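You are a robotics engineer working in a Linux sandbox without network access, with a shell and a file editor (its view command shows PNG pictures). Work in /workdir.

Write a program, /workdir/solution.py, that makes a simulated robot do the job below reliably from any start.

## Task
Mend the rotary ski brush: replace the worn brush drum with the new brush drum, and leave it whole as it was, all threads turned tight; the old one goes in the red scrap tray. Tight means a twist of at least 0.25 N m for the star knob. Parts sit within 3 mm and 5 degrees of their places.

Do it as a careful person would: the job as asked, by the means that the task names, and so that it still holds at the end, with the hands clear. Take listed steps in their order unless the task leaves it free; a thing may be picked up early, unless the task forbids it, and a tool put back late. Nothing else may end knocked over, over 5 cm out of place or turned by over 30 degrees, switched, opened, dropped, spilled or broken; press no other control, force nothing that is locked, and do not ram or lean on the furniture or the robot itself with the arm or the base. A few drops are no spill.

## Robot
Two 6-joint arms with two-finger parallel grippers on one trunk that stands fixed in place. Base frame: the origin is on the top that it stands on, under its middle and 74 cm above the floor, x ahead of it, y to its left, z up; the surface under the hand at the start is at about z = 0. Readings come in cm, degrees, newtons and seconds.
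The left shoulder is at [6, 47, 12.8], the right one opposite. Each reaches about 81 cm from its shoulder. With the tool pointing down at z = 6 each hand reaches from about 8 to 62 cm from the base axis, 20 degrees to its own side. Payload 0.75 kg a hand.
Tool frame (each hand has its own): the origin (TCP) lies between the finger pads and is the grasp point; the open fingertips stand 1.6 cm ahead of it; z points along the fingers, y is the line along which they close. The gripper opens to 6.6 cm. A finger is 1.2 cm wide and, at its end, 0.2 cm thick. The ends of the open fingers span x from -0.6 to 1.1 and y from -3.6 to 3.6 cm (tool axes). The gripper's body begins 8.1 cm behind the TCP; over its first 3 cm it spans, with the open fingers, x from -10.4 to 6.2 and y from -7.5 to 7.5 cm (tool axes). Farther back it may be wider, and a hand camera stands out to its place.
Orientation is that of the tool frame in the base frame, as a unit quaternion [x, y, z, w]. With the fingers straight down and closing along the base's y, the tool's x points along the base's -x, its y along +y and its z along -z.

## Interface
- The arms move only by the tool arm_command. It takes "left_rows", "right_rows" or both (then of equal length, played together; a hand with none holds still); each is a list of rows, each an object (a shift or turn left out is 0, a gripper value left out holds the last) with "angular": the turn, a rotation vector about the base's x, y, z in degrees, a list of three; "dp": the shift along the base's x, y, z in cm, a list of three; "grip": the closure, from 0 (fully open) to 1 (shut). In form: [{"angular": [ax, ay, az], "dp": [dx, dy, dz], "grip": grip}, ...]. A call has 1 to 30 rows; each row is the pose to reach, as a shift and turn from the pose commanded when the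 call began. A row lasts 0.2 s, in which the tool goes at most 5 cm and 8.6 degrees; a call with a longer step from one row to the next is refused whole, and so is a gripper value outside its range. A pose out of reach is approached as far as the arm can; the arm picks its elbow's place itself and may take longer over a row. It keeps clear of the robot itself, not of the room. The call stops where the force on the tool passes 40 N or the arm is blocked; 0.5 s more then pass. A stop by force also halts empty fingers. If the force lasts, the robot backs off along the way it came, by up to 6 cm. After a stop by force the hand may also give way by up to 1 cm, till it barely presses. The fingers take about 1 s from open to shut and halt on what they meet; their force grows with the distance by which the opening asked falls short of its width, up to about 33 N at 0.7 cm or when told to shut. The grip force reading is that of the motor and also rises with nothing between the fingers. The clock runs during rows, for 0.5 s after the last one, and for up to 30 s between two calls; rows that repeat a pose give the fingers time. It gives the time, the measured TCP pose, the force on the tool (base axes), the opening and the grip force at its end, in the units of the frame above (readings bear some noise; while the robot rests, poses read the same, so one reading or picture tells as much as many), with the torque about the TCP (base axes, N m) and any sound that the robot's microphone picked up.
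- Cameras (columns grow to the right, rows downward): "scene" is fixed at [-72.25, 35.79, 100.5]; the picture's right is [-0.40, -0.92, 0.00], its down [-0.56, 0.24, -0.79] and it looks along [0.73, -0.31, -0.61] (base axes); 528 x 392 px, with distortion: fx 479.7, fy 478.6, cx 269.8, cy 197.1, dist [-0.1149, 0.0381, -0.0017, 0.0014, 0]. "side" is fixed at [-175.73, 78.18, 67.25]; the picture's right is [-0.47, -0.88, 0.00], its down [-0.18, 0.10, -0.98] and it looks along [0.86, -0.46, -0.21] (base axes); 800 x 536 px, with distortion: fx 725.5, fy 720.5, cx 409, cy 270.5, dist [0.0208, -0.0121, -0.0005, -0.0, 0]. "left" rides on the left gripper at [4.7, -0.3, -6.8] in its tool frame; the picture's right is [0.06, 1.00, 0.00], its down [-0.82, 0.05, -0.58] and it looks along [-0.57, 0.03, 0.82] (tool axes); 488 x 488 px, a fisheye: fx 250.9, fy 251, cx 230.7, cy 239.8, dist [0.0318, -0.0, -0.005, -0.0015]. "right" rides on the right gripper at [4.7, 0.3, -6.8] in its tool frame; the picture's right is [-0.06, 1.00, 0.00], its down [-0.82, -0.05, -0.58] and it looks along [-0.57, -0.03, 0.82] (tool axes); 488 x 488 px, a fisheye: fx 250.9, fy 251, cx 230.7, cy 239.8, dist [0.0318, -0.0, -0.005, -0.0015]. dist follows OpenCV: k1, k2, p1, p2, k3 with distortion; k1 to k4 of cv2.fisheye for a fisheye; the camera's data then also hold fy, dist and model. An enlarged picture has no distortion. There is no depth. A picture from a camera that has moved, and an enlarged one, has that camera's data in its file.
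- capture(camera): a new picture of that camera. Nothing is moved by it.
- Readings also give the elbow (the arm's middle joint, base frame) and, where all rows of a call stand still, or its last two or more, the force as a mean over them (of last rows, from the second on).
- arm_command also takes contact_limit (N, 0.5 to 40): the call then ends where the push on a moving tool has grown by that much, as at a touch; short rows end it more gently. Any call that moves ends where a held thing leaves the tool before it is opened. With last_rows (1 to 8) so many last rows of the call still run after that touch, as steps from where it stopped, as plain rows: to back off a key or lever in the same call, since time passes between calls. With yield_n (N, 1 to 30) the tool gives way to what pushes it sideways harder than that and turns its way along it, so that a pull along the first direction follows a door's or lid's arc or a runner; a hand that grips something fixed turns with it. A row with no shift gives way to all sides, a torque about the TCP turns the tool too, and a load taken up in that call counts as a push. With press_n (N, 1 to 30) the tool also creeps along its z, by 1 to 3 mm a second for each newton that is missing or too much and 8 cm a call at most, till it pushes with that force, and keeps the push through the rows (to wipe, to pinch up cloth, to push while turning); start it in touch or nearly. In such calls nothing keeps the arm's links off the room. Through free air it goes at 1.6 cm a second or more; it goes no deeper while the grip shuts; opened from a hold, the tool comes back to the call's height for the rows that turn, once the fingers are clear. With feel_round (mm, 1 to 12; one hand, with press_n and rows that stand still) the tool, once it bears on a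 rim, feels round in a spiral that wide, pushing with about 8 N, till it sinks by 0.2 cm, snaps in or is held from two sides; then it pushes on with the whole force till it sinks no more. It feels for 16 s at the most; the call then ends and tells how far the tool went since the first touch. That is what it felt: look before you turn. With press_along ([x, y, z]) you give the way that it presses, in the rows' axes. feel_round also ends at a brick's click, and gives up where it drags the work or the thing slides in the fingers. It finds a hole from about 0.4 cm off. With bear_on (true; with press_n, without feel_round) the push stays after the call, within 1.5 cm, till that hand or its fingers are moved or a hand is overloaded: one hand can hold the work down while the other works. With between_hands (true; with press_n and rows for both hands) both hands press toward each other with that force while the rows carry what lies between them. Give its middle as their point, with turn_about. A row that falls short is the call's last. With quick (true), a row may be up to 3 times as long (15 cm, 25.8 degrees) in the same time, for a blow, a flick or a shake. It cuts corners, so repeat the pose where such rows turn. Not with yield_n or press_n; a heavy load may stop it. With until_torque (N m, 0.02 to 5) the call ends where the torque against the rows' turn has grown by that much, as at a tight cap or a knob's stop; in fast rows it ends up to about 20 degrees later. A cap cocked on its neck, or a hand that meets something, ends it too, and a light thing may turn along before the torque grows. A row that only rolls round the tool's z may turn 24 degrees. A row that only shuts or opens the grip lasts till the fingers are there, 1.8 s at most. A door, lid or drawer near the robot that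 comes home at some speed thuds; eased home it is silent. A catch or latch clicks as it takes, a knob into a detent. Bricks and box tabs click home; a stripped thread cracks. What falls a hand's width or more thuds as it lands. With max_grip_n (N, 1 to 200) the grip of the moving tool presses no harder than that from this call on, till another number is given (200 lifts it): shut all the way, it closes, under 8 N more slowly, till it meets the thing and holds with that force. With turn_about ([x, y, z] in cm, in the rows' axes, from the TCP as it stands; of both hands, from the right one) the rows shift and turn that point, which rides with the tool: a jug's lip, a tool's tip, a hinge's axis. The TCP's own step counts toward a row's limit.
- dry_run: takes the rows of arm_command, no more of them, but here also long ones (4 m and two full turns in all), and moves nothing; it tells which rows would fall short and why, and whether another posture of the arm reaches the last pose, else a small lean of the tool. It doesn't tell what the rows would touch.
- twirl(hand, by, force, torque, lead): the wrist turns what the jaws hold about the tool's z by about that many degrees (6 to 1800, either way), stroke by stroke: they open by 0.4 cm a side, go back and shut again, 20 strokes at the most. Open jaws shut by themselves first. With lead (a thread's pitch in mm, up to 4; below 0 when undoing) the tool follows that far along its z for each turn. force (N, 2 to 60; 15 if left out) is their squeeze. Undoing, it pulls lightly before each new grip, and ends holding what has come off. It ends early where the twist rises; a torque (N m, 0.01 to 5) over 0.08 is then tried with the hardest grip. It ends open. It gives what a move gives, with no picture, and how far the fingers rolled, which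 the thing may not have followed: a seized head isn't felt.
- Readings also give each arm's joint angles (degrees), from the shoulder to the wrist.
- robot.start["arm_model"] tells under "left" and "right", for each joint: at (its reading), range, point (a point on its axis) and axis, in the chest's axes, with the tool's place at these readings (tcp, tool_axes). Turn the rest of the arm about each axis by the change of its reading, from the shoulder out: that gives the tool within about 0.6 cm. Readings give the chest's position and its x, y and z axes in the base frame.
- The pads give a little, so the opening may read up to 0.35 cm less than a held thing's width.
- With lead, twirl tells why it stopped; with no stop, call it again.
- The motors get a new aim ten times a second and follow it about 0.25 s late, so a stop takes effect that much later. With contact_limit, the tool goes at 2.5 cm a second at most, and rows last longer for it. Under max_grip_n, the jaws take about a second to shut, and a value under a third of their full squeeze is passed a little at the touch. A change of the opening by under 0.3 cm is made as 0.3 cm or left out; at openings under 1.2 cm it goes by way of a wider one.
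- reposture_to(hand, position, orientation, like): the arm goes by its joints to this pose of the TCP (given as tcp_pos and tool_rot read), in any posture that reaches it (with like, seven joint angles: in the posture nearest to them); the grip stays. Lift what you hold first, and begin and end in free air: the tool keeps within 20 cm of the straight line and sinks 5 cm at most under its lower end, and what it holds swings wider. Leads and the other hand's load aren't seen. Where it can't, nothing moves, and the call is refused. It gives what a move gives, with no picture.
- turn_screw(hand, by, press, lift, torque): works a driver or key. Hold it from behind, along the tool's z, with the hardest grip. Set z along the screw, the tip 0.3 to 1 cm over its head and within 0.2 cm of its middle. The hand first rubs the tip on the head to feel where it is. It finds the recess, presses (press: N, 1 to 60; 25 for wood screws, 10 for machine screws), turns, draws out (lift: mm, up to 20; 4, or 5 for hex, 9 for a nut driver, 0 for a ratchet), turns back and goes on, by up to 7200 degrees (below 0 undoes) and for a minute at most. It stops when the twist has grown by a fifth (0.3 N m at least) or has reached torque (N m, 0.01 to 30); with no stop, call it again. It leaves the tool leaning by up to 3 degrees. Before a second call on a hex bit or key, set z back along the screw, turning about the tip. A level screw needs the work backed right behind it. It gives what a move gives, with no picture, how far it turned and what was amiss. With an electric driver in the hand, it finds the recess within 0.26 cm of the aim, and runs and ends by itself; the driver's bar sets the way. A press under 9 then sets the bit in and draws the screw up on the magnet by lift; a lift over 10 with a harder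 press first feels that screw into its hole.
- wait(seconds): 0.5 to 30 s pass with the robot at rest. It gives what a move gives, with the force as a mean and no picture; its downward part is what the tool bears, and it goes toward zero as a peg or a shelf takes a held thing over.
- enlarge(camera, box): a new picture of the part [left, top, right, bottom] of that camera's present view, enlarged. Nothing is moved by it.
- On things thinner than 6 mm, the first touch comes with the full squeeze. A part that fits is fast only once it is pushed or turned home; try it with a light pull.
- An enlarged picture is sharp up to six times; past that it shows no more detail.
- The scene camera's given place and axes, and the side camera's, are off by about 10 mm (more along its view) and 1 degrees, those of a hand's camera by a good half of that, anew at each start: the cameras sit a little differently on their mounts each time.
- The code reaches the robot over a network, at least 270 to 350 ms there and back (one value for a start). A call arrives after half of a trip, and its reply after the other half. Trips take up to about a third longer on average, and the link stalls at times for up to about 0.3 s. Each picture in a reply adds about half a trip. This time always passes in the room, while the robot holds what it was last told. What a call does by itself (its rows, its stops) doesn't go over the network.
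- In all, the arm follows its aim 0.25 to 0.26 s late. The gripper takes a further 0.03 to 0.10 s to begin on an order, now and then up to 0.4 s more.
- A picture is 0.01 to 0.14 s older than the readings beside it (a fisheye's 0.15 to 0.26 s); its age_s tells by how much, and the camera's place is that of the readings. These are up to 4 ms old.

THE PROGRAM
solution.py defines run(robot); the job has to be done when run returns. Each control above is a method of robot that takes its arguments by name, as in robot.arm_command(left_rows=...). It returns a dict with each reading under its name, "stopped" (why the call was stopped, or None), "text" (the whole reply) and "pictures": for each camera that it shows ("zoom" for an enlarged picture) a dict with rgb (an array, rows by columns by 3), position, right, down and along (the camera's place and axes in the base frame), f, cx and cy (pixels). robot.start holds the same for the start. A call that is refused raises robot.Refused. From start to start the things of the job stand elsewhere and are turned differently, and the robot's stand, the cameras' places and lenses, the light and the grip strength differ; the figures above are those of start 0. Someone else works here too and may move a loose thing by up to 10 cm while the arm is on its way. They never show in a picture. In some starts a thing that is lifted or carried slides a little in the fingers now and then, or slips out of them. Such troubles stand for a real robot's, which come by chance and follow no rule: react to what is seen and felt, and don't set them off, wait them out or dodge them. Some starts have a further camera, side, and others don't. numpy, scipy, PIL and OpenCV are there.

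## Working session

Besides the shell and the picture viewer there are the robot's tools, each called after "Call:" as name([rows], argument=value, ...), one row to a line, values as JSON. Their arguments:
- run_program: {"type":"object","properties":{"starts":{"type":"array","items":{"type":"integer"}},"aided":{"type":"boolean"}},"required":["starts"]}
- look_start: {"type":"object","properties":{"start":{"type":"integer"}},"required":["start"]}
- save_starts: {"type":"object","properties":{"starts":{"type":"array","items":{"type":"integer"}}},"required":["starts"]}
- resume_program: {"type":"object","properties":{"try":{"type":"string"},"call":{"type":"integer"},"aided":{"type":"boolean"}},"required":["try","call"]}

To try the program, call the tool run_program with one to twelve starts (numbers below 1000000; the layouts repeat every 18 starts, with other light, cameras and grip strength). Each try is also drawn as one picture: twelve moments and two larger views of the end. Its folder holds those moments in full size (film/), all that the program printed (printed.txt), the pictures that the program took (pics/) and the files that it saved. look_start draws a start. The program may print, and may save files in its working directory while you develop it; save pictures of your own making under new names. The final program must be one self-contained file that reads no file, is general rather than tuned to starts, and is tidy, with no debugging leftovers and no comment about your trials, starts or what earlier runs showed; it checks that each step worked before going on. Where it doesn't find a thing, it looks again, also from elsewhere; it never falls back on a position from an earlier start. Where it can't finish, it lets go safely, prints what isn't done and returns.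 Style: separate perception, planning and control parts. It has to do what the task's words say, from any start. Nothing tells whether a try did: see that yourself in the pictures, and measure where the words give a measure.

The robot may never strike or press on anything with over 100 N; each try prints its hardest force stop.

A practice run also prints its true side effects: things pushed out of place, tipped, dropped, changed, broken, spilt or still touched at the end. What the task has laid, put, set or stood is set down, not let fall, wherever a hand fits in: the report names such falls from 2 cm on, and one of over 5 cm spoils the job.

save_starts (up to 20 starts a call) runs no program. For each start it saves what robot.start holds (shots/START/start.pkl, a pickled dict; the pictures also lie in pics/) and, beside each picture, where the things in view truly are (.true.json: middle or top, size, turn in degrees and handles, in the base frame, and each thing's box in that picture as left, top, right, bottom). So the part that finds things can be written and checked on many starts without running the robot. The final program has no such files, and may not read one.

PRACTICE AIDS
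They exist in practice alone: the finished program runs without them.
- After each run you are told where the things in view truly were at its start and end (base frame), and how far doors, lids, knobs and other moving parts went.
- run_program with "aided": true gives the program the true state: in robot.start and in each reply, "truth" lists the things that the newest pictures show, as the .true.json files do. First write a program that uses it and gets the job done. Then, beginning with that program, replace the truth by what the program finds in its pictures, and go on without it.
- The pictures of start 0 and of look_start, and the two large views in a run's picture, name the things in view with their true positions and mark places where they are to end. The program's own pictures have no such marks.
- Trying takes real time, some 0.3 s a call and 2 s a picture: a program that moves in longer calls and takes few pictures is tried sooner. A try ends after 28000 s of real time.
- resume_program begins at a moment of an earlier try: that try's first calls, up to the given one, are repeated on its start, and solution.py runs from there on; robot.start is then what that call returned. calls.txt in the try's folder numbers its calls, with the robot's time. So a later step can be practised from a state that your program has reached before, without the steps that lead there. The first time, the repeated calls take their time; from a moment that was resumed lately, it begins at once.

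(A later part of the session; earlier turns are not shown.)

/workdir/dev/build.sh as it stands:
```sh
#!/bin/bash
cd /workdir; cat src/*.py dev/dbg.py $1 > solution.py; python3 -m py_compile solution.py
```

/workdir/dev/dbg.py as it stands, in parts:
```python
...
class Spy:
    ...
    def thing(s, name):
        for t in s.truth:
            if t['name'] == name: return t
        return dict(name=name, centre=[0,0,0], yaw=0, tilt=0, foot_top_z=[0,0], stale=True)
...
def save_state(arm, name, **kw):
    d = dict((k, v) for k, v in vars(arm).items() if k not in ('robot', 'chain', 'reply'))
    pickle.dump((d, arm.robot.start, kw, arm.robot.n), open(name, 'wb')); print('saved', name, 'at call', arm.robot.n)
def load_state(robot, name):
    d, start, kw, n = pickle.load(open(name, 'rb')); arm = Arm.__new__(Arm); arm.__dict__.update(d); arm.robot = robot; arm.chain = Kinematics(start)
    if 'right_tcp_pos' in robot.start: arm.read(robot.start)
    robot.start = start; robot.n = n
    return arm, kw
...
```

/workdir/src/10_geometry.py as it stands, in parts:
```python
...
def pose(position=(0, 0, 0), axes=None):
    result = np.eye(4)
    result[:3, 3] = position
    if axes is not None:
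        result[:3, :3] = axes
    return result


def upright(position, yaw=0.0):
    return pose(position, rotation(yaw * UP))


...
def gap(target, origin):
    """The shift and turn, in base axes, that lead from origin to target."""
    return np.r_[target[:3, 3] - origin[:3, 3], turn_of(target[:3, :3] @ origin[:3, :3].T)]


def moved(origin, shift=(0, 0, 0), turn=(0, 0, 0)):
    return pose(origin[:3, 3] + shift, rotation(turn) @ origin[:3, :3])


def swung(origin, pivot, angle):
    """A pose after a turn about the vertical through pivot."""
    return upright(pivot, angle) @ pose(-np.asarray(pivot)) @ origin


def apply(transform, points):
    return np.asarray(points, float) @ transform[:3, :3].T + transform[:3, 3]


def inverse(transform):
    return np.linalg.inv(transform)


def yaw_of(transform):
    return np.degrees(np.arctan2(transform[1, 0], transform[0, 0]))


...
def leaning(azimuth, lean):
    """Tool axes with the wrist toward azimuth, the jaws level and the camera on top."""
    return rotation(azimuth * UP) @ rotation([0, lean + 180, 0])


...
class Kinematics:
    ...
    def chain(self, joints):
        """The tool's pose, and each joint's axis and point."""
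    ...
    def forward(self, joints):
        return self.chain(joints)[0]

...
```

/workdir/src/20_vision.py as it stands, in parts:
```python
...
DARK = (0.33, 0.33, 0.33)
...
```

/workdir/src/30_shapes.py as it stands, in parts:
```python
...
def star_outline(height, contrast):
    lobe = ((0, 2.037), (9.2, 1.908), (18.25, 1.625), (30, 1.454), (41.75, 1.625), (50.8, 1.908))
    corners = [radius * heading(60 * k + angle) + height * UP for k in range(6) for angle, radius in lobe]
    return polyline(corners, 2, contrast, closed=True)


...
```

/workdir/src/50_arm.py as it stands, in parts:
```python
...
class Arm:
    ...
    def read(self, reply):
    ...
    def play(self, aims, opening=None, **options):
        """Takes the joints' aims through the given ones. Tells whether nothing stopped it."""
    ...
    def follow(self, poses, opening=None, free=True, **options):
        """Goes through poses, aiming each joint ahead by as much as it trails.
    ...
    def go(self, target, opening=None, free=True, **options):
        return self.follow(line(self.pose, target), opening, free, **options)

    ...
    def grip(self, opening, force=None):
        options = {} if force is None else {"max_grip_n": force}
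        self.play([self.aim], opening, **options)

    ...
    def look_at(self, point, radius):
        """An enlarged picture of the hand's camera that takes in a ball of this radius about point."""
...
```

```bash
cd /workdir; cat src/50_arm.py src/55_calib.py dev/dbg.py dev/lib.py
```

```text
# =============================================================================
# Control: the arm and its camera
# =============================================================================

FULL_OPENING = 6.6
JOINT_SLACK = np.array([0.25, 0.4, 0.5, 0.18, 0.12, 0.22])    # how far friction makes a joint trail its aim


class Arm:
    """The right arm. All poses that it takes and gives are true ones, as far as it is calibrated."""

    def __init__(self, robot):
        self.robot = robot
        self.chain = Kinematics(robot.start)
        self.joint_offsets = np.zeros(6)
        self.flange = np.eye(4)
        self.read(robot.start)
        self.aim = self.joints.copy()
        self.sag = np.zeros(6)
        self.lessons = np.ones(6)
        self.stated_mount = inverse(self.chain.forward(self.joints)) @ View(robot.start["pictures"]["right"]).stated
        self.mount = self.stated_mount

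    def read(self, reply):
        self.reply = reply
        self.opening = reply["right_grip_width"]
        self.force = np.array(reply["right_wrist_force"])
        self.torque = np.array(reply["right_wrist_torque"])
        coarse = np.array(reply["right_joint angles"])[self.chain.live]
        tool, jacobian = self.chain.jacobian(coarse)
        self.joints = coarse + np.linalg.pinv(jacobian[:3]) @ (reply["right_tcp_pos"] - tool[:3, 3])

    def pose_at(self, joints):
        return self.chain.forward(joints + self.joint_offsets) @ self.flange

    @property
    def pose(self):
        return self.pose_at(self.joints)

    def joints_for(self, target, near):
        joints = self.chain.solve(target @ inverse(self.flange), near + self.joint_offsets)
        return None if joints is None else joints - self.joint_offsets

    def joint_path(self, poses):
        path = [self.joints]
        for target in poses:
            path.append(self.joints_for(target, path[-1]))

    def play(self, aims, opening=None, **options):
        """Takes the joints' aims through the given ones. Tells whether nothing stopped it."""
        steps, last = [], self.chain.forward(self.aim)
        for aim in aims:
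            steps += line(last, self.chain.forward(aim), 4.8, 8.4)
            last = steps[-1]
        origin = self.chain.forward(self.aim)
        for first in range(0, len(steps), 30):
            ways = [gap(step, origin) for step in steps[first:first + 30]]
            rows = [{"dp": way[:3].tolist(), "angular": way[3:].tolist()} for way in ways]
            if opening is not None:
                rows[0]["grip"] = float(np.clip(1 - opening / FULL_OPENING, 0, 1))
            self.read(self.robot.arm_command(right_rows=rows, **options))
            if self.reply["stopped"] or "out of reach" in self.reply["text"]:
                self.aim = self.joints + self.sag
                self.lessons[:] = 0
                return False
            origin = steps[first:first + 30][-1]
        self.aim = np.array(aims[-1])
        return True

    def follow(self, poses, opening=None, free=True, **options):
        """Goes through poses, aiming each joint ahead by as much as it trails.
        From a move through free air it learns how far the joints sag."""
        path = self.joint_path(poses)
        lead = np.clip(self.aim - self.joints - self.sag, -JOINT_SLACK, JOINT_SLACK)
        aims = []
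        for before, after in zip(path, path[1:]):
            share = np.clip(np.abs(after - before) / 0.2, 0, 1)
            lead = lead + share * (np.sign(after - before) * JOINT_SLACK - lead)
            aims.append(after + self.sag + lead)
        if not self.play(aims, opening, **options):
            return False
        if free:
            telling = np.abs(path[-1] - path[max(-3, -len(path))]) > 0.4
            self.lessons += telling
            self.sag += telling * (path[-1] - self.joints) / np.clip(self.lessons, 1, 4)
        return True

    def go(self, target, opening=None, free=True, **options):
        return self.follow(line(self.pose, target), opening, free, **options)

    def swing(self, target, opening=None):
        """Goes to target with all joints turning evenly."""
        joints = self.chain.posture(target @ inverse(self.flange)) - self.joint_offsets
        way = [self.pose_at(self.joints + share * (joints - self.joints)) for share in np.linspace(0, 1, 41)]
        length = max(max(np.linalg.norm(gap(b, a)[:3]) / 4, np.linalg.norm(gap(b, a)[3:]) / 7) for a, b in zip(way, way[1:]))
        shares = np.linspace(0, 1, int(np.ceil(40 * length)) + 1)[1:]
        return self.follow([self.pose_at(self.joints + share * (joints - self.joints)) for share in shares], opening)

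    def trim(self, target, point=(0, 0, 0), within=0.05, tries=5):
        """Sets a point of the tool right over or under target, by the wrist's light joints alone."""
        for _ in range(tries):
            place = apply(self.pose, point)
            error = (target - place)[:2]
            if np.linalg.norm(error) < within:
                break
            _, axes, points = self.chain.chain(self.joints + self.joint_offsets)
            step = np.zeros(6)
            step[3:5] = np.linalg.solve(np.radians(np.cross(axes, place - points))[3:5, :2].T, error)
            lead = np.clip(self.aim - self.joints - self.sag, -JOINT_SLACK, JOINT_SLACK)
            step += 0.6 * np.clip(np.abs(step) / 0.15, 0, 1) * (np.sign(step) * JOINT_SLACK - lead)
            self.play([self.aim + np.clip(step, -1.5, 1.5)])

    def grip(self, opening, force=None):
        options = {} if force is None else {"max_grip_n": force}
        self.play([self.aim], opening, **options)

    def view(self, picture):
        view = View(picture)
        view.joints = self.chain.solve(view.stated @ inverse(self.stated_mount), self.joints)
        view.tool = self.pose_at(view.joints)
        view.camera = view.tool @ self.mount
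        return view

    def look(self):
        return self.view(self.robot.capture(camera="right")["pictures"]["right"])

    def look_at(self, point, radius):
        """An enlarged picture of the hand's camera that takes in a ball of this radius about point."""
        lens = View(self.robot.start["pictures"]["right"], self.pose @ self.mount)
        size = np.array(lens.rgb.shape[1::-1])
        angle = np.arctan(radius / np.linalg.norm(point - lens.camera[:3, 3]))
        half = np.clip(lens.picture["f"] * angle, size.min() / 12, size.min() / 2)
        centre = np.clip(lens.project(point), half, size - half)
        box = [int(round(v)) for v in (*(centre - half), *(centre + half))]
        return self.view(self.robot.enlarge(camera="right", box=box)["pictures"]["zoom"])


def calibrate_mount(arm, view):
    """Finds the camera's true seat on the hand from the fingers in its picture."""
    fingers = finger_outline(arm.opening)
    view.camera = arm.stated_mount
    shifts = grid((1.2, 0.1), (1.2, 0.1), (2.1, 0.15)) @ arm.stated_mount[:3, :3].T
    guess, _ = search_pose(view, fingers, np.eye(4), shifts, blur=1.2)
    found, share = fit_pose(view, fingers, guess, (1, 1, 1, 0.2, 0.2, 0.2), (4, 3, 2))
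    arm.mount = inverse(found) @ arm.stated_mount
    return share


def calibrate_joints(arm, sightings, pivot):
    """Finds the joints' offsets from sightings (joint readings, pose in the camera's axes) of the stand."""
    first = arm.pose_at(sightings[0][0]) @ arm.mount @ sightings[0][1]

    def unpack(values):
        arm.joint_offsets = np.r_[0, values[:5]]
        arm.flange = nudge(values[5:11])
        return upright(np.r_[first[:2, 3], 0] + values[11:14], yaw_of(first) + values[14])

    def misses(values):
        stand = unpack(values) @ pose(pivot)
        errors = [gap(arm.pose_at(joints) @ arm.mount @ seen @ pose(pivot), stand) for joints, seen in sightings]
        return np.r_[(np.array(errors) / ([0.05] * 3 + [0.2] * 3)).ravel(),
                     values[:5] / 2.0, values[5:8] / 0.05, values[8:11] / 0.5, values[13] / 0.15]

    result = least_squares(misses, np.zeros(15), loss="soft_l1", f_scale=2.0, diff_step=None, x_scale=1.0)
    return unpack(result.x), result.fun[:6 * len(sightings)].reshape(-1, 6) * ([0.05] * 3 + [0.2] * 3)


import pickle, os
np.set_printoptions(precision=2, suppress=True, linewidth=170)
class Spy:
    def __init__(s, robot): s.r = robot; s.start = robot.start; s.Refused = robot.Refused; s.truth = robot.start.get('truth') or []; s.log = []; s.n = 0
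    def __getattr__(s, name):
        def call(**kw):
            r = getattr(s.r, name)(**kw); s.n += 1
            if r.get('truth'): s.truth = r['truth'] + [dict(t, stale=True) for t in s.truth if t['name'] not in [u['name'] for u in r['truth']]]
            s.log.append((name, kw, {k: v for k, v in r.items() if k != 'pictures'}))
            if 't' in r:
                extra = [x for x in r['text'].split('\n') if not x.startswith(('left_', 'right_', 'chest', 't:', 'right joints'))]
                if extra: print('   >>', s.n, extra)
            return r
        return call
    def thing(s, name):
        for t in s.truth:
            if t['name'] == name: return t
        return dict(name=name, centre=[0,0,0], yaw=0, tilt=0, foot_top_z=[0,0], stale=True)
    def show(s, *names):
        print('      ', ' | '.join(f"{n}: {t['centre']} y{t['yaw']} t{t['tilt']}" for n in names for t in [s.thing(n)] if t))
def overlay(view, outline, name, scale=1.5):
    im = cv2.resize(np.clip(255*(view.rgb[:,:,::-1]/255.)**0.7,0,255).astype(np.uint8), None, fx=scale, fy=scale, interpolation=cv2.INTER_CUBIC)
    if outline is not None:
        for u in (view.project(outline.points)+0.5)*scale-0.5:
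            if np.abs(u).max() < 1e4: cv2.circle(im, (int(u[0]*16), int(u[1]*16)), 14, (0,255,0), -1, cv2.LINE_AA, 4)
    if name: cv2.imwrite(name, im)
    return im
def save_state(arm, name, **kw):
    d = dict((k, v) for k, v in vars(arm).items() if k not in ('robot', 'chain', 'reply'))
    pickle.dump((d, arm.robot.start, kw, arm.robot.n), open(name, 'wb')); print('saved', name, 'at call', arm.robot.n)
def load_state(robot, name):
    d, start, kw, n = pickle.load(open(name, 'rb')); arm = Arm.__new__(Arm); arm.__dict__.update(d); arm.robot = robot; arm.chain = Kinematics(start)
    if 'right_tcp_pos' in robot.start: arm.read(robot.start)
    robot.start = start; robot.n = n
    return arm, kw
def keep(views, tag, v):
    views.append((tag, v.picture, v.camera, v.tool))
import glob, json, pickle, sys, os
for _f in sorted(glob.glob('/workdir/src/*.py')): exec(compile(open(_f).read(), _f, 'exec'))
exec(open('/workdir/dev/dbg.py').read())
def shot(s):
    start = pickle.load(open(f'/workdir/shots/{s}/start.pkl','rb')); seen = {}
    for f in glob.glob(f'/workdir/shots/{s}/pics/*.true.json'):
        d = json.load(open(f)); d = d if isinstance(d, list) else d.get('things', d)
        for t in d: seen[t['name']] = t
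    return start, seen
```

```bash
cd /workdir; for f in e8 e11 e13 e14 e16; do echo "#### $f"; cat dev/$f.py; done; cat dev/mont.py dev/plot.py; tail -5 runs/020_start3/calls.txt
```

```text
#### e8
def run(robot):
    robot = Spy(robot); arm = Arm(robot)
    print('fingers', calibrate_mount(arm, View(robot.start['pictures']['right'])), gap(arm.mount, arm.stated_mount))
    S = np.r_[robot.thing('star knob')['centre'][:2], 0]
    print(robot.truth)
    stand = upright(S, -45); piv = np.array([0, 0, 14.])
    arm.follow(line(arm.pose, pose(S+[6,-3,27], leaning(-14, 38))))
    sights = []
    for dx, dy, z, az, tl in ((0,0,24,-14,38), (0,0,18,-14,38), (0,0,18,-45,42), (0,0,18,15,42), (0,0,18,-14,55), (6,-2,19,-14,20), (5,-3,21,-70,35), (0,0,17.5,-45,42)):
        arm.follow(line(arm.pose, pose(S+[dx,dy,z], leaning(az, tl))))
        v = arm.look_at(S+[0,0,11], 7.5)
        g, sc = search_pose(v, WHOLE_BRUSH, stand, grid((2.4,.2),(2.4,.2),(0,1)), blur=4)
        T, q = fit_pose(v, WHOLE_BRUSH, g, (2,2,2,5,5,5), (20,12,8,5,3,2), piv)
        if q > 0.6: sights.append((v.joints, inverse(v.camera) @ T))
        print(az, tl, round(sc,2), round(q,2), gap(T@pose(piv), stand@pose(piv)))
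    stand, res = calibrate_joints(arm, sights, piv)
    print('stand', stand[:3,3], yaw_of(stand), 'off', arm.joint_offsets, gap(arm.flange, np.eye(4))); print(res)
    arm.grip(5.4)
    save_state(arm, 'state.pkl', stand=stand)
    C = stand[:3,3] + [0,0,14.1]; y0 = yaw_of(stand)
    def rep(tag, tgt):
        print(tag, 'err', gap(arm.pose, tgt), 'F', arm.force, 'T', arm.torque, 'w', arm.opening); robot.show('star knob', 'dust guard', 'brush stand')
    for k in range(4):
        a = pose(C, leaning(y0, 42))
        arm.follow(line(arm.pose, a)); rep('at', a)
        arm.grip(0); rep('grip', a)
        if k == 0: arm.look()
        arm.follow([swung(a, C, t) for t in np.arange(7.5, 60.1, 7.5)], free=False); rep('turned', swung(a, C, 60))
        arm.grip(5.4)
        robot.capture(camera='right'); rep('open', swung(a, C, 60))
        arm.follow([swung(a, C, t) for t in np.arange(52.5, -0.1, -7.5)])
#### e11
def run(robot):
    robot = Spy(robot); arm, kw = load_state(robot, '/workdir/runs/011_start3/state.pkl'); stand = kw['stand']
    arm.sag = np.zeros(6); arm.lessons = np.zeros(6); arm.grip(5.4); arm.aim = arm.joints.copy()
    stand = moved(stand, [-0.2,0,0], [0,0,2])
    C = stand[:3,3] + [0,0,14.6]; y0 = yaw_of(stand)
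    def rep(tag, tgt):
        t = robot.thing('star knob'); g = robot.thing('dust guard'); s = robot.thing('brush stand')
        print(tag, 'err', gap(arm.pose, tgt), 'F', arm.force, 'w', arm.opening, 't', arm.reply['t'], '|', t['centre'], t['yaw'], t['tilt'], t['foot_top_z'][0], g['yaw'], s['yaw'], s['centre'][:2])
    for k in range(18):
        C = C + [0,0,0.021]
        a = pose(C, leaning(y0, 42))
        arm.follow([swung(a, C, t) for t in np.arange(52.5, -0.1, -7.5)]); rep(f'{k} back', a)
        if k < 4: 
            for i in range(3): arm.trim(C, tries=1, within=0.02); rep('   trim', a)
        arm.grip(0); z0 = arm.pose[2,3]
        b = swung(a, C, 60)
        arm.follow([swung(a, C, t) for t in np.arange(7.5, 60.1, 7.5)] + [moved(b, [0,0,0.5])], free=False); rep('  turned+pull', b)
        if arm.pose[2,3] - z0 > 0.38: 
            arm.go(moved(b, [0,0,1.0]), free=False); rep('  more', b)
            if arm.pose[2,3] - z0 > 0.75 and robot.thing('star knob')['foot_top_z'][0] > 13.5: break
        arm.follow([b], free=False); arm.grip(5.4); rep('  open', b)
    arm.look_at(C, 3.5)
    arm.go(moved(b, [0,0,3])); rep('up', b); arm.look_at(C+[0,0,3], 3.5); robot.capture(camera='scene')
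    save_state(arm, 'state.pkl', stand=stand)
#### e13
def run(robot):
    robot = Spy(robot); arm, kw = load_state(robot, '/workdir/runs/014_start3/state.pkl'); stand = kw['stand']
    arm.grip(0); views = []
    S = stand[:3,3].copy(); y0 = yaw_of(stand); L = 42
    def rep(tag, tgt, *names):
        print(tag, 'err', gap(arm.pose, tgt), 'F', arm.force, 'w', arm.opening, 't', arm.reply['t']); robot.show(*names)
    def hand(axis, z, az, back=0.0): return pose(np.r_[axis[:2], z] + back*heading(az), leaning(az, L))
    def park(spot, z, name, az=-90, back=0.0):
        arm.swing(hand(spot, arm.pose[2,3], az, back)); arm.go(hand(spot, z+1.0, az, back)); rep('over '+name, hand(spot, z+1, az, back), name)
        keep(views, 'held '+name, arm.look_at(arm.pose[:3,3], 4.5))
        arm.go(hand(spot, z-0.15, az, back), free=False); rep('down', hand(spot, z, az, back), name)
        arm.grip(6.6); arm.go(hand(spot, z+5, az, back)); keep(views, 'parked '+name, arm.look_at(np.r_[spot, z], 5)); rep('left', hand(spot, z, az), name)
        arm.go(hand(spot, 24, az, back)); arm.swing(hand(S, 24, -14))
    def take(z, lift, name, back=0.0, opening=6.6):
        arm.go(hand(S, 17, -14)); keep(views, 'above '+name, arm.look_at(S+[0,0,11], 6.5))
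        arm.go(hand(S, 14.5, -14)); keep(views, 'near '+name, arm.look_at(S+[0,0,11], 4.5))
        T = hand(S, z, -14, back); arm.go(T, opening); rep('at '+name, T, name, 'brush stand')
        arm.grip(0); rep('gripped', T, name, 'brush stand'); keep(views, 'gripped '+name, arm.look_at(S+[0,0,z], 4.5))
        for h in lift:
            arm.go(moved(T, [0,0,h])); rep(f'lift {h}', moved(T, [0,0,h]), name, 'brush stand')
    arm.go(hand(S, 22, y0+60))
    park((36,-48), 14.85-13.15, 'star knob')
    take(12.8, (1, 3, 11.5), 'dust guard', 0.85)
    park((47,-50), 12.8-3.2, 'dust guard', back=0.85)
    take(11.35, (1, 4, 9), 'clamp disc', 0.6)
    park((31,-55), 11.35-9.8, 'clamp disc', az=-100, back=0.6)
    save_state(arm, 'state_a.pkl', stand=stand)
    take(8.3, (1, 4, 8, 12.5), 'worn brush drum')
    keep(views, 'bare', arm.look())
    save_state(arm, 'state.pkl', stand=stand)
    pickle.dump(views, open('views.pkl', 'wb'))
#### e14
HEX = lambda r, z, c: polyline([r*heading(60*k)+z*UP for k in range(6)], 5, c, closed=True)
DRUM = circle(1.87, 7, 48, BLUE) + HEX(0.62, 7, DARK)
def run(robot):
    robot = Spy(robot); arm, kw = load_state(robot, '/workdir/runs/016_start3/state.pkl'); stand = kw['stand']
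    arm.grip(0); views = []
    S = stand[:3,3].copy(); y0 = yaw_of(stand); L = 42
    cal = lambda p: swung(pose(np.r_[p[:2], 0]), [6,-47,0], 1.6)[:3,3]
    def rep(tag, tgt, *names):
        print(tag, 'err', gap(arm.pose, tgt), 'F', arm.force, 'w', arm.opening, 't', arm.reply['t']); robot.show(*names)
    def hand(axis, z, az, back=0.0): return pose(np.r_[axis[:2], z] + back*heading(az), leaning(az, L))
    tray = cal([24.4,-24.6]); name = 'worn brush drum'
    arm.go(hand(tray, 21, -14)); arm.go(hand(tray, 7, -14)); arm.go(hand(tray, 5.8, -14), free=False); rep('down', hand(tray, 5.9, -14), name)
    arm.grip(6.6); arm.go(hand(tray, 18, -14)); rep('left', hand(tray, 18, -14), name)
    arm.go(hand(S+[9,-3,0], 16, -14)); keep(views, 'side', arm.look_at(S+[0,0,9], 6))
    arm.go(hand(S, 19, -14)); v = arm.look_at(S+[0,0,11], 6); keep(views, 'bare', v); keep(views, 'bare zoom', arm.look_at(S+[0,0,13], 2))
    stand, q = fit_pose(v, PLATE+circle(0.3, 13.2, 30)+circle(0.4, 13.1, 30), stand, (1,1,.1,.2,.2,3), (12,8,5,3,2), (0,0,13)); print('stand', q, stand[:3,3], yaw_of(stand))
    S = apply(stand, [0,0,13.2]); y0 = yaw_of(stand)
    D = cal([16.2,-36.3]); name = 'new brush drum'
    arm.swing(hand(D, 19, 21)); arm.go(hand(D, 11, 21)); v = arm.look_at(D+[0,0,7], 4); keep(views, 'new', v)
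    g, sc = search_pose(v, DRUM, upright(D), grid((1.5,.1),(1.5,.1),(0,1)), np.arange(0,60,6), blur=2.5)
    drum, q = fit_pose(v, DRUM, g, (1,1,.3,.1,.1,10), (8,5,3,2), (0,0,7)); print('drum', sc, q, drum[:3,3], yaw_of(drum))
    az = 21 + wrap(-14 + yaw_of(drum) - y0 - 21, 60); D = drum[:3,3]
    arm.go(hand(D, 8, az)); T = hand(D, 5.5, az); arm.go(T); rep('at', T, name); arm.grip(0); rep('gripped', T, name)
    held = inverse(arm.pose) @ upright(np.r_[D[:2], 0], yaw_of(drum))
    arm.go(hand(D, 21, az)); arm.swing(hand(S, 20.5, -14))
    v = arm.look_at(arm.pose[:3,3]+[0,0,1.5], 3.2); keep(views, 'held', v)
    T, q = fit_pose(v, DRUM, v.tool @ held, (.5,.5,.3,.1,.1,5), (12,8,5,3,2), (0,0,7)); print('held', q, gap(T, v.tool@held), T[:3,3], yaw_of(T), tilt_of(T))
    held = inverse(v.tool) @ T
    goal = upright(np.r_[S[:2], 13.2], yaw_of(T) + wrap(y0 - yaw_of(T), 60))
    arm.go(moved(goal, [0,0,.6]) @ inverse(held)); rep('over', goal @ inverse(held), name, 'brush stand')
    keep(views, 'bore', arm.look_at(arm.pose[:3,3]+[0,0,1.5], 1.2))
    save_state(arm, 'state.pkl', stand=stand, held=held, goal=goal)
    pickle.dump(views, open('views.pkl', 'wb'))
    for z in (-0.4, -1, -2, -3, -3.5, -4, -4.5, -5, -7, -9, -10.4):
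        T = moved(goal, [0,0,z]) @ inverse(held); arm.go(T, free=False); rep(f'z {13.2+z:.1f}', T, name, 'brush stand')
        if arm.pose[2,3] - T[2,3] > 0.5: break
    arm.look_at(arm.pose[:3,3]+[0,0,1.5], 3.2)
#### e16
DISC = circle(2.18, 1.19, 60, LIGHT) + circle(0.47, 1.2, 20, DARK)
GUARD = guard_outline(8.08) + circle(0.445, 9.2, 20, ANY)
KNOB = star_outline(2.22, DARK)
def run(robot):
    robot = Spy(robot); arm, kw = load_state(robot, '/workdir/runs/017_start3/state.pkl'); stand = kw['stand']
    arm.grip(0); arm.aim = arm.joints + arm.sag + [0,.3,.3,0,0,0]; arm.lessons[:] = 1; views = []
    S = apply(stand, [0,0,13.2]); y0 = yaw_of(stand); L = 42
    cal = lambda p: swung(pose(np.r_[p[:2], 0]), [6,-47,0], 1.6)[:3,3]
    def rep(tag, tgt, name):
        t = robot.thing(name); s = robot.thing('brush stand')
        print(tag, 'err', gap(arm.pose, tgt)[:3], 'F', arm.force, 'w', arm.opening, '|', t['centre'], t['yaw'], t['tilt'], t['foot_top_z'][0], '|', s['centre'][:2], s['yaw'], s['tilt'])
    def hand(axis, z, az, back=0.0): return pose(np.r_[axis[:2], z] + back*heading(az), leaning(az, L))
    def fetch(name, outline, p, z, top, back, yaws, az_of):
        P = cal(p); arm.go(moved(arm.pose, [0,0,21-arm.pose[2,3]])); arm.swing(hand(P, 21, -90), 6.6); arm.go(hand(P, z+4, -90)); v = arm.look_at(P+[0,0,top], 5); keep(views, 'table '+name, v)
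        g, sc = search_pose(v, outline, upright(P), grid((2,.1),(2,.1),(0,1)), yaws, blur=2.5)
        T, q = fit_pose(v, outline, g, (1,1,.3,.1,.1,10 if len(yaws) > 1 else .01), (8,5,3,2), (0,0,top)); print(name, sc, q, T[:3,3], yaw_of(T))
        az = az_of(yaw_of(T)); G = hand(T[:3,3], T[2,3]+z, az, back)
        arm.go(moved(G, [0,0,1.2])); arm.go(G); rep('at', G, name); arm.grip(0); rep('grip', G, name)
        held = inverse(arm.pose) @ T
        arm.go(moved(G, [0,0,22-z])); arm.swing(hand(S, 24 if 'guard' in name else 17, -14 if 'knob' not in name else y0+60, back))
        v = arm.look_at(apply(arm.pose @ held, [0,0,top]), 4.5); keep(views, 'held '+name, v)
        T, q = fit_pose(v, outline, v.tool @ held, (.5,.5,.2,.5,.5,5 if len(yaws) > 1 else .01), (12,8,5,3,2), (0,0,top)); print('held', q, gap(T, v.tool@held), tilt_of(T))
        return inverse(v.tool) @ T, yaw_of(T)
    def to(goal, held, **kw): arm.go(goal @ inverse(held), **kw)
    def settle(goal, held):
        for i in range(4):
            to(goal, held)
            if np.linalg.norm(gap(goal, arm.pose@held)[:2]) < 0.06: break
    arm.go(moved(arm.pose, [0,0,-0.15]), free=False); arm.grip(6.6)
    held, yaw = fetch('clamp disc', DISC, (31.4,-54.9), 1.55, 1.2, 0.6, (0,), lambda y: -95)
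    for off in (0.3, 0.22, 0.15):
        g = upright(S + [0, off, 0.3], yaw); settle(g, held); rep(f'over {off}', g@inverse(held), 'clamp disc')
        g = moved(g, [0,0,-0.75]); to(g, held, free=False); rep('  down', g@inverse(held), 'clamp disc')
        to(moved(g, [0,0,1]), held, free=False)
    g = upright(S + [0.3, 0, 0.2], yaw); settle(g, held)
    r = robot.arm_command(right_rows=[{}]*3, press_n=6, press_along=[0,0,-1], feel_round=5); arm.read(r); rep('felt', g@inverse(held), 'clamp disc'); print(r['t'])
    arm.aim = arm.joints + arm.sag; arm.lessons[:] = 1
    for z in (12, 11, 9.7): g = upright(np.r_[S[:2], z], yaw); to(g, held, free=False); rep(f'z {z}', g@inverse(held), 'clamp disc')
    arm.grip(5.4)
    held, yaw = fetch('dust guard', GUARD, (50.3,-50.6), 9.6, 8.5, 0.85, np.arange(-140,-95,5), lambda y: y + (-14 - y0))
    g = upright(S + [0,0,0.4-7.8], y0); to(moved(g, [0,0,2]), held); settle(g, held); rep('over', g@inverse(held), 'dust guard'); keep(views, 'bore guard', arm.look_at(S, 1.5))
    for z in (4.8, 4, 3.1): g = upright(np.r_[S[:2], z], y0); to(g, held, free=False); rep(f'z {z}', g@inverse(held), 'dust guard')
    to(upright(np.r_[S[:2], 3.3], y0), held, free=False); arm.grip(3.2); rep('let go', g@inverse(held), 'dust guard')
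    held, yaw = fetch('star knob', KNOB, (36.4,-48.3), 1.7, 2.2, 0.0, np.arange(0,60,5), lambda y: -90 + wrap(y+90, 60))
    g = upright(S + [0,0,0.4], yaw); settle(g, held); rep('over', g@inverse(held), 'star knob'); keep(views, 'bore knob', arm.look_at(S, 1.5))
    save_state(arm, 'state.pkl', stand=stand, held=held, yaw=yaw)
    pickle.dump(views, open('views.pkl', 'wb'))
import sys, cv2, numpy as np
out = sys.argv[1]; cols = int(sys.argv[2]); h = int(sys.argv[3])
ims = []
for f in sys.argv[4:]:
    im = cv2.imread(f); s = h/im.shape[0]
    im = cv2.resize(im, None, fx=s, fy=s, interpolation=cv2.INTER_AREA if s < 1 else cv2.INTER_CUBIC)
    cv2.putText(im, f.split('/')[-1][:-4], (4, 16), cv2.FONT_HERSHEY_SIMPLEX, 0.5, (0,255,255), 1)
    ims.append(im)
rows = []
for i in range(0, len(ims), cols): rows.append(np.hstack([im[:h] if im.shape[0]>=h else np.pad(im,((0,h-im.shape[0]),(0,0),(0,0))) for im in ims[i:i+cols]]))
W = max(r.shape[1] for r in rows)
cv2.imwrite(out, np.vstack([np.pad(r, ((0,0),(0,W-r.shape[1]),(0,0))) for r in rows]))
import cv2, numpy as np
def panel(x,y,title,w=260,h=200,line=False):
    im=np.full((h,w,3),255,np.uint8); x=np.array(x,float); y=np.array(y,float)
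    X=25+(x-x.min())/(np.ptp(x)+1e-9)*(w-35); Y=h-18-(y-y.min())/(np.ptp(y)+1e-9)*(h-40)
    cm=cv2.applyColorMap(np.linspace(0,255,len(x)).astype(np.uint8)[None],cv2.COLORMAP_JET)[0]
    for i in range(len(x)):
        cv2.circle(im,(int(X[i]),int(Y[i])),2,[int(c*0.8) for c in cm[i]],-1)
        if line and i: cv2.line(im,(int(X[i-1]),int(Y[i-1])),(int(X[i]),int(Y[i])),(150,150,150))
    f=lambda s,p: cv2.putText(im,s,p,0,0.36,(0,0,0),1,cv2.LINE_AA)
    f(title,(70,11)); f(f'{y.max():.2f}',(0,22)); f(f'{y.min():.2f}',(0,h-18)); f(f'{x.min():.2f}',(20,h-3)); f(f'{x.max():.2f}',(w-40,h-3))
    cv2.rectangle(im,(0,0),(w-1,h-1),(200,200,200)); return im
def sheet(rows,name): cv2.imwrite(name,np.vstack([np.hstack(r) for r in rows]))
358 632.6 s arm_command
359 633.7 s arm_command
360 634.8 s arm_command
361 636.0 s arm_command
362 636.4 s enlarge
```

```bash
cd /workdir; tail -40 runs/020_start3/printed.txt; ls runs/020_start3
```

```text
clamp disc 0.9931066632270813 0.8125 [ 30.87 -54.36  -0.02] -5.0795772971250005e-08
at err [-0.04  0.22  0.05] F [-3.   4.2  2.5] w 6.55 | [31.4, -54.9, 0.6] -129.0 0 0.0 | [3.3, -16.3] -43.0 0
grip err [0.07 0.08 0.03] F [-4.1  4.3  0.3] w 4.26 | [31.4, -55.0, 0.6] -129.0 0 0.0 | [3.3, -16.3] -43.0 0
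held 0.6 [ 0.07  0.08 -0.05 -0.08 -0.05  0.  ] 0.8769508720574508
over 0.3 err [ 0.07  0.05 -0.27] F [4.3 6.  0.1] w 4.26 | [3.4, -16.0, 14.2] -49.0 0 13.5 | [3.3, -16.3] -43.0 0
  down err [-0.03  0.12  0.15] F [ 1.5 -0.5  8.4] w 4.26 | [3.3, -15.9, 13.8] -49.0 1 13.2 | [3.3, -16.3] -43.0 0
over 0.22 err [ 0.02 -0.03 -0.16] F [ 2.   5.3 -0.2] w 4.26 | [3.4, -16.2, 14.3] -49.0 0 13.6 | [3.3, -16.3] -43.0 0
  down err [-0.06 -0.14 -0.13] F [-1.5  0.9  3.1] w 4.26 | [3.3, -16.3, 13.5] -49.0 0 12.9 | [3.3, -16.3] -43.0 0
over 0.15 err [ 0.03 -0.04 -0.19] F [ 1.8  5.3 -0.1] w 4.26 | [3.4, -16.2, 14.2] -49.0 0 13.6 | [3.3, -16.3] -43.0 0
  down err [-0.02 -0.17 -0.17] F [-0.5  0.3  2.2] w 4.26 | [3.4, -16.3, 13.5] -49.0 0 12.9 | [3.3, -16.3] -43.0 0
   >> 214 ['the right tool went since the first touch: [-0.54, -0.39, -3.39]', 'stopped in row 3 (right hand): it sank and bears again, or is held from two sides; the commanded pose is now the measured one']
felt err [-0.41  0.05 -3.88] F [ 0.4 -1.   0.8] w 4.26 | [3.2, -16.3, 10.4] -50.0 1 9.8 | [3.3, -16.3] -43.0 0
572.1
z 12 err [-0.01  0.09 -0.14] F [-0.8  0.4 -4.5] w 4.26 | [3.4, -16.2, 12.8] -49.0 0 12.2 | [3.3, -16.3] -43.0 0
z 11 err [ 0.04 -0.03  0.  ] F [-1.   0.3  2.8] w 4.26 | [3.4, -16.4, 11.9] -49.0 0 11.3 | [3.3, -16.3] -43.0 0
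z 9.7 err [-0.01 -0.   -0.01] F [1.1 1.9 2. ] w 4.26 | [3.4, -16.3, 10.6] -48.0 0 10.0 | [3.3, -16.3] -43.0 0
dust guard 0.9922776818275452 0.9878048780487805 [ 49.2  -49.98   0.24] -116.10958516279452
at err [0.06 0.42 0.01] F [1.7 0.2 3.3] w 6.55 | [50.9, -51.2, 4.6] -117.0 0 0.0 | [3.3, -16.3] -43.0 0
grip err [ 0.05  0.38 -0.07] F [4.2 0.5 3.7] w 2.15 | [50.9, -51.3, 4.6] -114.0 0 0.0 | [3.3, -16.3] -43.0 0
held 0.6829268292682927 [ 0.1   0.07 -0.01  0.27  0.28  2.39] 0.07490163623515357
over err [ 0.06 -0.08 -0.07] F [-1.6 -5.6 -1.9] w 2.15 | [4.2, -15.5, 10.3] -43.0 0 5.7 | [3.3, -16.3] -43.0 0
z 4.8 err [ 0.04 -0.07  0.03] F [0.9 0.3 2.6] w 2.15 | [4.2, -15.5, 9.5] -43.0 0 4.8 | [3.3, -16.3] -43.0 0
z 4 err [ 0.01 -0.11  0.11] F [0.1 1.4 3.6] w 2.15 | [4.2, -15.5, 8.7] -43.0 1 4.1 | [3.3, -16.3] -43.0 0
z 3.1 err [ 0.03 -0.1   0.11] F [1.5 0.2 3.2] w 2.15 | [4.2, -15.5, 7.8] -43.0 0 3.2 | [3.3, -16.3] -43.0 0
let go err [ 0.07 -0.02  0.24] F [-0.8 -4.4 -1. ] w 3.24 | [4.2, -15.5, 7.8] -43.0 0 3.2 | [3.3, -16.3] -43.0 0
star knob 0.6111232042312622 0.875 [ 35.74 -47.72   0.27] 28.13234178077564
at err [ 0.03  0.07 -0.06] F [-5.3  2.7  2.6] w 6.6 | [36.4, -48.3, 1.2] -152.0 0 0.0 | [3.3, -16.3] -43.0 0
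grip err [ 0.11 -0.02 -0.05] F [-2.   1.   1.3] w 3.54 | [36.4, -48.3, 1.2] -152.0 0 0.0 | [3.3, -16.3] -43.0 0
held 0.7916666666666666 [ 0.03  0.14 -0.06  0.04  0.02 -0.01] 0.3145324889429317
over err [ 0.07 -0.05 -0.1 ] F [2.8 7.9 0.1] w 3.54 | [3.4, -16.4, 14.6] -43.0 0 13.5 | [3.3, -16.3] -43.0 0
saved state.pkl at call 254
calls.txt
film
film.png
pics
printed.txt
solution.py
state.pkl
views.pkl
```

```bash
cd /workdir; cat > dev/e17.py <<'EOF'
KNOB = star_outline(2.22, DARK)
def run(robot):
    robot = Spy(robot); arm, kw = load_state(robot, '/workdir/runs/020_start3/state.pkl'); stand = kw['stand']; held = kw['held']; yaw = kw['yaw']
    arm.grip(0); arm.aim = arm.joints + arm.sag; arm.lessons[:] = 1
    S = apply(stand, [0,0,13.2]); y0 = yaw_of(stand); L = 42
    def rep(tag, tgt):
        t = robot.thing('star knob'); s = robot.thing('brush stand'); g = robot.thing('dust guard')
        print(tag, 'err', gap(arm.pose, tgt)[[0,1,2,5]], 'F', arm.force, 'Tz', arm.torque[2], 'w', arm.opening, 'kz %.2f' % (arm.pose@held)[2,3], '|', t['centre'], t['yaw'], t['tilt'], t['foot_top_z'][0], '|', g['yaw'], s['centre'][:2], s['yaw'], s['tilt'])
    def to(goal, **kw): arm.go(goal @ inverse(held), **kw)
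    for i in range(3):
        g = upright(S + [0,0,1.0], yaw); to(g)
        g = upright(S + [0,0,0.3], yaw); to(g); rep('over', g@inverse(held))
        if np.linalg.norm(gap(g, arm.pose@held)[:2]) < 0.06: break
    for z in (0, -0.2, -0.4):
        g = upright(S + [0,0,z], yaw); to(g, free=False); rep(f'z {z}', g@inverse(held))
    a = g @ inverse(held)
    for k in range(4):
        arm.follow([swung(a, S, -t) for t in np.arange(7.5, 60.1, 7.5)], free=False); b = swung(a, S, -60); rep(f'{k} turned', b)
        z0 = arm.pose[2,3]
        arm.go(moved(b, [0,0,z0-b[2,3]+0.3]), free=False); rep('   pull', b)
        arm.go(moved(b, [0,0,z0-b[2,3]-0.05]), free=False); rep('   back', b)
        arm.grip(5.4); rep('   open', b)
        if k == 0: arm.look_at(S, 4)
        a0 = moved(a, [0,0,z0-a[2,3]])
        arm.follow([swung(a0, S, -t) for t in np.arange(52.5, -0.1, -7.5)]); rep('   return', a0)
        arm.grip(0); rep('   grip', a0)
        a = moved(a0, [0,0,-0.25])
    save_state(arm, 'state.pkl', stand=stand, held=held, a=a0)
EOF
dev/build.sh dev/e17.py
```

```text
(no output)
```

Call:
resume_program(try="020_start3", call=362, aided=true)

```text
start 3: the program ran to its end; ended at 690 s after 35 calls; force stops 0; side effects: sb knob is still touched; picture: runs/021_start3/film.png
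truly, at the start (base frame, cm): new brush drum middle [16.2, -36.3, 3.5], turned 112.0 degrees; clamp disc middle [3.5, -16.3, 10.4], turned -45.0 degrees; dust guard middle [4.4, -15.4, 7.8], turned -45.0 degrees; star knob middle [3.5, -16.3, 13.5], turned -45.0 degrees; worn brush drum middle [3.5, -16.3, 6.3], turned -45.0 degrees; scrap top [24.4, -24.6, 0.4], turned 66.0 degrees; red scrap tray middle [24.4, -24.6, 1.5], turned 66.0 degrees; leaflet middle [41.3, -4.0, 13.3], turned -38.0 degrees; brush stand middle [3.5, -16.3, 6.6], turned -45.0 degrees
truly, at the end (base frame, cm): new brush drum middle [3.3, -16.4, 6.3], turned 76.0 degrees; clamp disc middle [3.4, -16.4, 10.4], turned -49.0 degrees; dust guard middle [4.2, -15.5, 7.8], turned -43.0 degrees; star knob middle [3.3, -16.3, 14.2], turned 77.0 degrees; worn brush drum middle [24.5, -24.4, 3.9], turned -44.0 degrees; scrap top [24.4, -24.6, 0.4], turned 66.0 degrees; brush stand middle [3.3, -16.3, 6.6], turned -43.0 degrees; red scrap tray middle [24.4, -24.6, 1.5], turned 66.0 degrees; leaflet middle [41.3, -4.0, 13.3], turned -38.0 degrees
4, -16.3] -44.0 0
   pull err [ 0.28 -0.25  0.37 -0.34] F [ 2.9 -6.8 -7.3] Tz 0.12 w 3.55 kz 13.19 | [3.4, -16.3, 14.2] -164.0 0 13.1 | -43.0 [3.4, -16.3] -44.0 0
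   back err [ 0.27 -0.25  0.37 -0.16] F [ 5.  -5.7  7.6] Tz -0.13 w 3.54 kz 13.19 | [3.4, -16.3, 14.2] -163.0 0 13.1 | -43.0 [3.4, -16.3] -44.0 0
   open err [-0.13 -0.17  0.38  0.25] F [ 1.6 -0.3  3.6] Tz 0.11 w 5.44 kz 13.20 | [3.4, -16.3, 14.2] -163.0 0 13.1 | -43.0 [3.4, -16.3] -44.0 0
   return err [ 0.03  0.03  0.2  -0.1 ] F [-1.5 -7.  -0.7] Tz -0.15 w 5.44 kz 13.37 | [3.4, -16.3, 14.2] -163.0 0 13.1 | -43.0 [3.4, -16.3] -44.0 0
   grip err [0.06 0.   0.18 0.27] F [-0.3 -5.3  1.1] Tz -0.19 w 3.54 kz 13.35 | [3.4, -16.3, 14.2] -163.0 0 13.1 | -43.0 [3.4, -16.3] -44.0 0
2 turned err [ 0.06 -0.05  0.34  0.25] F [4.6 1.4 4.3] Tz 0.1 w 3.54 kz 13.27 | [3.4, -16.3, 14.2] 137.0 0 13.1 | -43.0 [3.4, -16.3] -44.0 0
   pull err [ 0.04 -0.05  0.36 -0.21] F [ -1.2   5.2 -12.2] Tz -0.15 w 3.54 kz 13.29 | [3.3, -16.3, 14.2] 136.0 0 13.1 | -43.0 [3.3, -16.3] -44.0 0
   back err [ 0.05 -0.05  0.36  0.06] F [-0.6  3.2  2.1] Tz -0.16 w 3.54 kz 13.28 | [3.4, -16.3, 14.2] 137.0 0 13.1 | -43.0 [3.4, -16.3] -44.0 0
   open err [ 0.04 -0.16  0.18 -0.11] F [1.6 2.4 1.2] Tz 0.05 w 5.44 kz 13.10 | [3.4, -16.3, 14.2] 137.0 0 13.1 | -43.0 [3.4, -16.3] -44.0 0
   return err [-0.02 -0.01  0.06 -0.04] F [-0.8 -5.5 -0.9] Tz -0.1 w 5.44 kz 13.32 | [3.4, -16.3, 14.2] 137.0 0 13.1 | -43.0 [3.4, -16.3] -44.0 0
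   grip err [-0.02 -0.02  0.08  0.2 ] F [-1.  -3.9  0.3] Tz -0.13 w 3.54 kz 13.35 | [3.4, -16.3, 14.2] 137.0 0 13.1 | -43.0 [3.4, -16.3] -44.0 0
3 turned err [-0.    0.01  0.26  0.24] F [4.  4.6 2.5] Tz 0.15 w 3.54 kz 13.28 | [3.4, -16.3, 14.2] 77.0 0 13.0 | -43.0 [3.4, -16.3] -44.0 0
   pull err [-0.   -0.04  0.29  0.16] F [ -2.1   8.4 -10.4] Tz -0.07 w 3.54 kz 13.31 | [3.4, -16.3, 14.2] 77.0 0 13.1 | -43.0 [3.3, -16.3] -43.0 0
   back err [-0.02 -0.02  0.27  0.18] F [-0.3 10.  -2.9] Tz 0.11 w 3.54 kz 13.29 | [3.3, -16.3, 14.2] 77.0 0 13.0 | -43.0 [3.3, -16.3] -43.0 0
   open err [-0.04 -0.12  0.23  0.52] F [0.2 4.1 1.1] Tz -0.03 w 5.44 kz 13.25 | [3.3, -16.3, 14.2] 77.0 0 13.0 | -43.0 [3.3, -16.3] -43.0 0
   return err [ 0.01 -0.03  0.1  -0.02] F [-0.8 -4.6 -0.8] Tz -0.11 w 5.44 kz 13.38 | [3.3, -16.3, 14.2] 77.0 0 13.0 | -43.0 [3.3, -16.3] -43.0 0
   grip err [ 0.02 -0.02  0.13  0.17] F [-2.5 -4.8  0.3] Tz -0.15 w 3.54 kz 13.41 | [3.3, -16.3, 14.2] 77.0 0 13.0 | -43.0 [3.3, -16.3] -43.0 0
saved state.pkl at call 289
```

```bash
cd /workdir; cut -c1-190 runs/021_start3/printed.txt | head -22
```

```text
over err [ 0.08 -0.12  0.13 -0.11] F [0.9 0.5 2.6] Tz -0.06 w 3.54 kz 13.64 | [3.4, -16.4, 14.8] -44.0 1 13.6 | -43.0 [3.3, -16.3] -43.0 0
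over err [ 0.04 -0.18 -0.   -0.13] F [1.  0.  1.6] Tz -0.05 w 3.54 kz 13.51 | [3.4, -16.5, 14.6] -44.0 0 13.5 | -43.0 [3.3, -16.3] -43.0 0
over err [ 0.01 -0.13 -0.01 -0.07] F [0.9 0.8 2.3] Tz 0.0 w 3.54 kz 13.50 | [3.3, -16.4, 14.6] -44.0 1 13.5 | -43.0 [3.3, -16.3] -43.0 0
z 0 err [-0.   -0.03  0.06  0.04] F [-0.9 -1.7  0.5] Tz -0.08 w 3.54 kz 13.28 | [3.3, -16.3, 14.4] -43.0 1 13.2 | -43.0 [3.3, -16.3] -43.0 0
z -0.2 err [ 0.01 -0.01  0.12 -0.07] F [3.8 7.  8.5] Tz 0.13 w 3.54 kz 13.13 | [3.3, -16.3, 14.3] -43.0 0 13.1 | -43.0 [3.3, -16.3] -43.0 0
z -0.4 err [ 0.02 -0.02  0.32 -0.17] F [1.9 5.6 9.7] Tz 0.09 w 3.54 kz 13.14 | [3.3, -16.3, 14.3] -43.0 0 13.1 | -43.0 [3.3, -16.3] -43.0 0
0 turned err [-0.01 -0.03  0.26  0.2 ] F [2.3 6.6 2.1] Tz 0.12 w 3.54 kz 13.07 | [3.3, -16.3, 14.3] -103.0 0 13.1 | -43.0 [3.3, -16.3] -43.0 0
   pull err [ 0.03 -0.07  0.28 -0.03] F [ -2.7  10.  -12. ] Tz -0.08 w 3.54 kz 13.09 | [3.4, -16.3, 14.3] -103.0 0 13.1 | -43.0 [3.4, -16.3] -43.0 0
   back err [ 0.01 -0.05  0.28 -0.19] F [-0.3  7.8 -1.4] Tz 0.19 w 3.54 kz 13.09 | [3.3, -16.3, 14.3] -103.0 0 13.1 | -43.0 [3.3, -16.3] -43.0 0
   open err [-0.   -0.09  0.23 -0.13] F [-0.1  2.8  0.9] Tz -0.09 w 5.44 kz 13.04 | [3.4, -16.3, 14.3] -103.0 0 13.1 | -43.0 [3.4, -16.3] -44.0 0
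   return err [ 0.34  0.07  0.22 -0.21] F [-1.  -6.3 -1.3] Tz -0.06 w 5.44 kz 13.29 | [3.4, -16.3, 14.3] -103.0 0 13.1 | -43.0 [3.4, -16.3] -44.0 0
   grip err [0.36 0.11 0.21 0.01] F [-1.5 -5.2 -0.4] Tz -0.15 w 3.54 kz 13.28 | [3.4, -16.3, 14.3] -103.0 0 13.1 | -43.0 [3.4, -16.3] -44.0 0
1 turned err [ 0.28 -0.25  0.36  0.07] F [ 6.2 -3.4  7.5] Tz 0.2 w 3.55 kz 13.18 | [3.4, -16.3, 14.2] -163.0 0 13.1 | -43.0 [3.4, -16.3] -44.0 0
   pull err [ 0.28 -0.25  0.37 -0.34] F [ 2.9 -6.8 -7.3] Tz 0.12 w 3.55 kz 13.19 | [3.4, -16.3, 14.2] -164.0 0 13.1 | -43.0 [3.4, -16.3] -44.0 0
   back err [ 0.27 -0.25  0.37 -0.16] F [ 5.  -5.7  7.6] Tz -0.13 w 3.54 kz 13.19 | [3.4, -16.3, 14.2] -163.0 0 13.1 | -43.0 [3.4, -16.3] -44.0 0
   open err [-0.13 -0.17  0.38  0.25] F [ 1.6 -0.3  3.6] Tz 0.11 w 5.44 kz 13.20 | [3.4, -16.3, 14.2] -163.0 0 13.1 | -43.0 [3.4, -16.3] -44.0 0
   return err [ 0.03  0.03  0.2  -0.1 ] F [-1.5 -7.  -0.7] Tz -0.15 w 5.44 kz 13.37 | [3.4, -16.3, 14.2] -163.0 0 13.1 | -43.0 [3.4, -16.3] -44.0 0
   grip err [0.06 0.   0.18 0.27] F [-0.3 -5.3  1.1] Tz -0.19 w 3.54 kz 13.35 | [3.4, -16.3, 14.2] -163.0 0 13.1 | -43.0 [3.4, -16.3] -44.0 0
2 turned err [ 0.06 -0.05  0.34  0.25] F [4.6 1.4 4.3] Tz 0.1 w 3.54 kz 13.27 | [3.4, -16.3, 14.2] 137.0 0 13.1 | -43.0 [3.4, -16.3] -44.0 0
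   pull err [ 0.04 -0.05  0.36 -0.21] F [ -1.2   5.2 -12.2] Tz -0.15 w 3.54 kz 13.29 | [3.3, -16.3, 14.2] 136.0 0 13.1 | -43.0 [3.3, -16.3] -44.0 0
   back err [ 0.05 -0.05  0.36  0.06] F [-0.6  3.2  2.1] Tz -0.16 w 3.54 kz 13.28 | [3.4, -16.3, 14.2] 137.0 0 13.1 | -43.0 [3.4, -16.3] -44.0 0
   open err [ 0.04 -0.16  0.18 -0.11] F [1.6 2.4 1.2] Tz 0.05 w 5.44 kz 13.10 | [3.4, -16.3, 14.2] 137.0 0 13.1 | -43.0 [3.4, -16.3] -44.0 0
```

```bash
cd /workdir; cat > dev/e18.py <<'EOF'
def run(robot):
    robot = Spy(robot); arm, kw = load_state(robot, '/workdir/runs/021_start3/state.pkl'); stand = kw['stand']; held = kw['held']; a = kw['a']
    arm.grip(0)
    S = apply(stand, [0,0,13.2]); y0 = yaw_of(stand); L = 42
    def rep(tag, tgt):
        t = robot.thing('star knob'); s = robot.thing('brush stand'); g = robot.thing('dust guard')
        print(tag, 'err', gap(arm.pose, tgt)[[0,1,2,5]], 'F', arm.force, 'Tz', arm.torque[2], 'w', arm.opening, 't', arm.reply['t'], '|', t['yaw'], t['foot_top_z'][0], '|', g['yaw'], s['centre'][:2], s['yaw'], s['tilt'])
    a = pose(np.r_[S[:2], 13.05+1.7], leaning(y0+60, L))
    for k in range(27):
        a = moved(a, [0,0,-0.021]); b = swung(a, S, -60)
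        arm.follow([arm.pose] + [swung(a, S, -t) for t in np.arange(7.5, 60.1, 7.5)], 0, free=False); rep(f'{k+5} turned', b)
        arm.follow([arm.pose] + [swung(a, S, -t) for t in np.arange(52.5, -0.1, -7.5)], 5.4); rep('   return', a)
    save_state(arm, 'state.pkl', stand=stand, held=held, a=a)
EOF
dev/build.sh dev/e18.py; tail -2 runs/021_start3/calls.txt
```

```text
396 688.8 s arm_command
397 690.3 s arm_command
```

```bash
cd /workdir; python3 - <<'EOF'
import re
s = open('src/50_arm.py').read()
s = s.replace("""        steps, last = [], self.chain.forward(self.aim)
        for aim in aims:""", """        last = self.chain.forward(self.aim)
        steps = [] if opening is None else [last]
        for aim in aims:""")
s = s.replace("""        self.aim = np.array(aims[-1])
        return True""", """        self.aim = np.array(aims[-1]) if len(aims) else self.aim
        return True""")
s = s.replace("self.play([self.aim], opening, **options)", "self.play([], opening, **options)")
open('src/50_arm.py','w').write(s)
s = open('dev/e18.py').read().replace('[arm.pose] + ', '')
open('dev/e18.py','w').write(s)
EOF
dev/build.sh dev/e18.py
```

```text
(no output)
```

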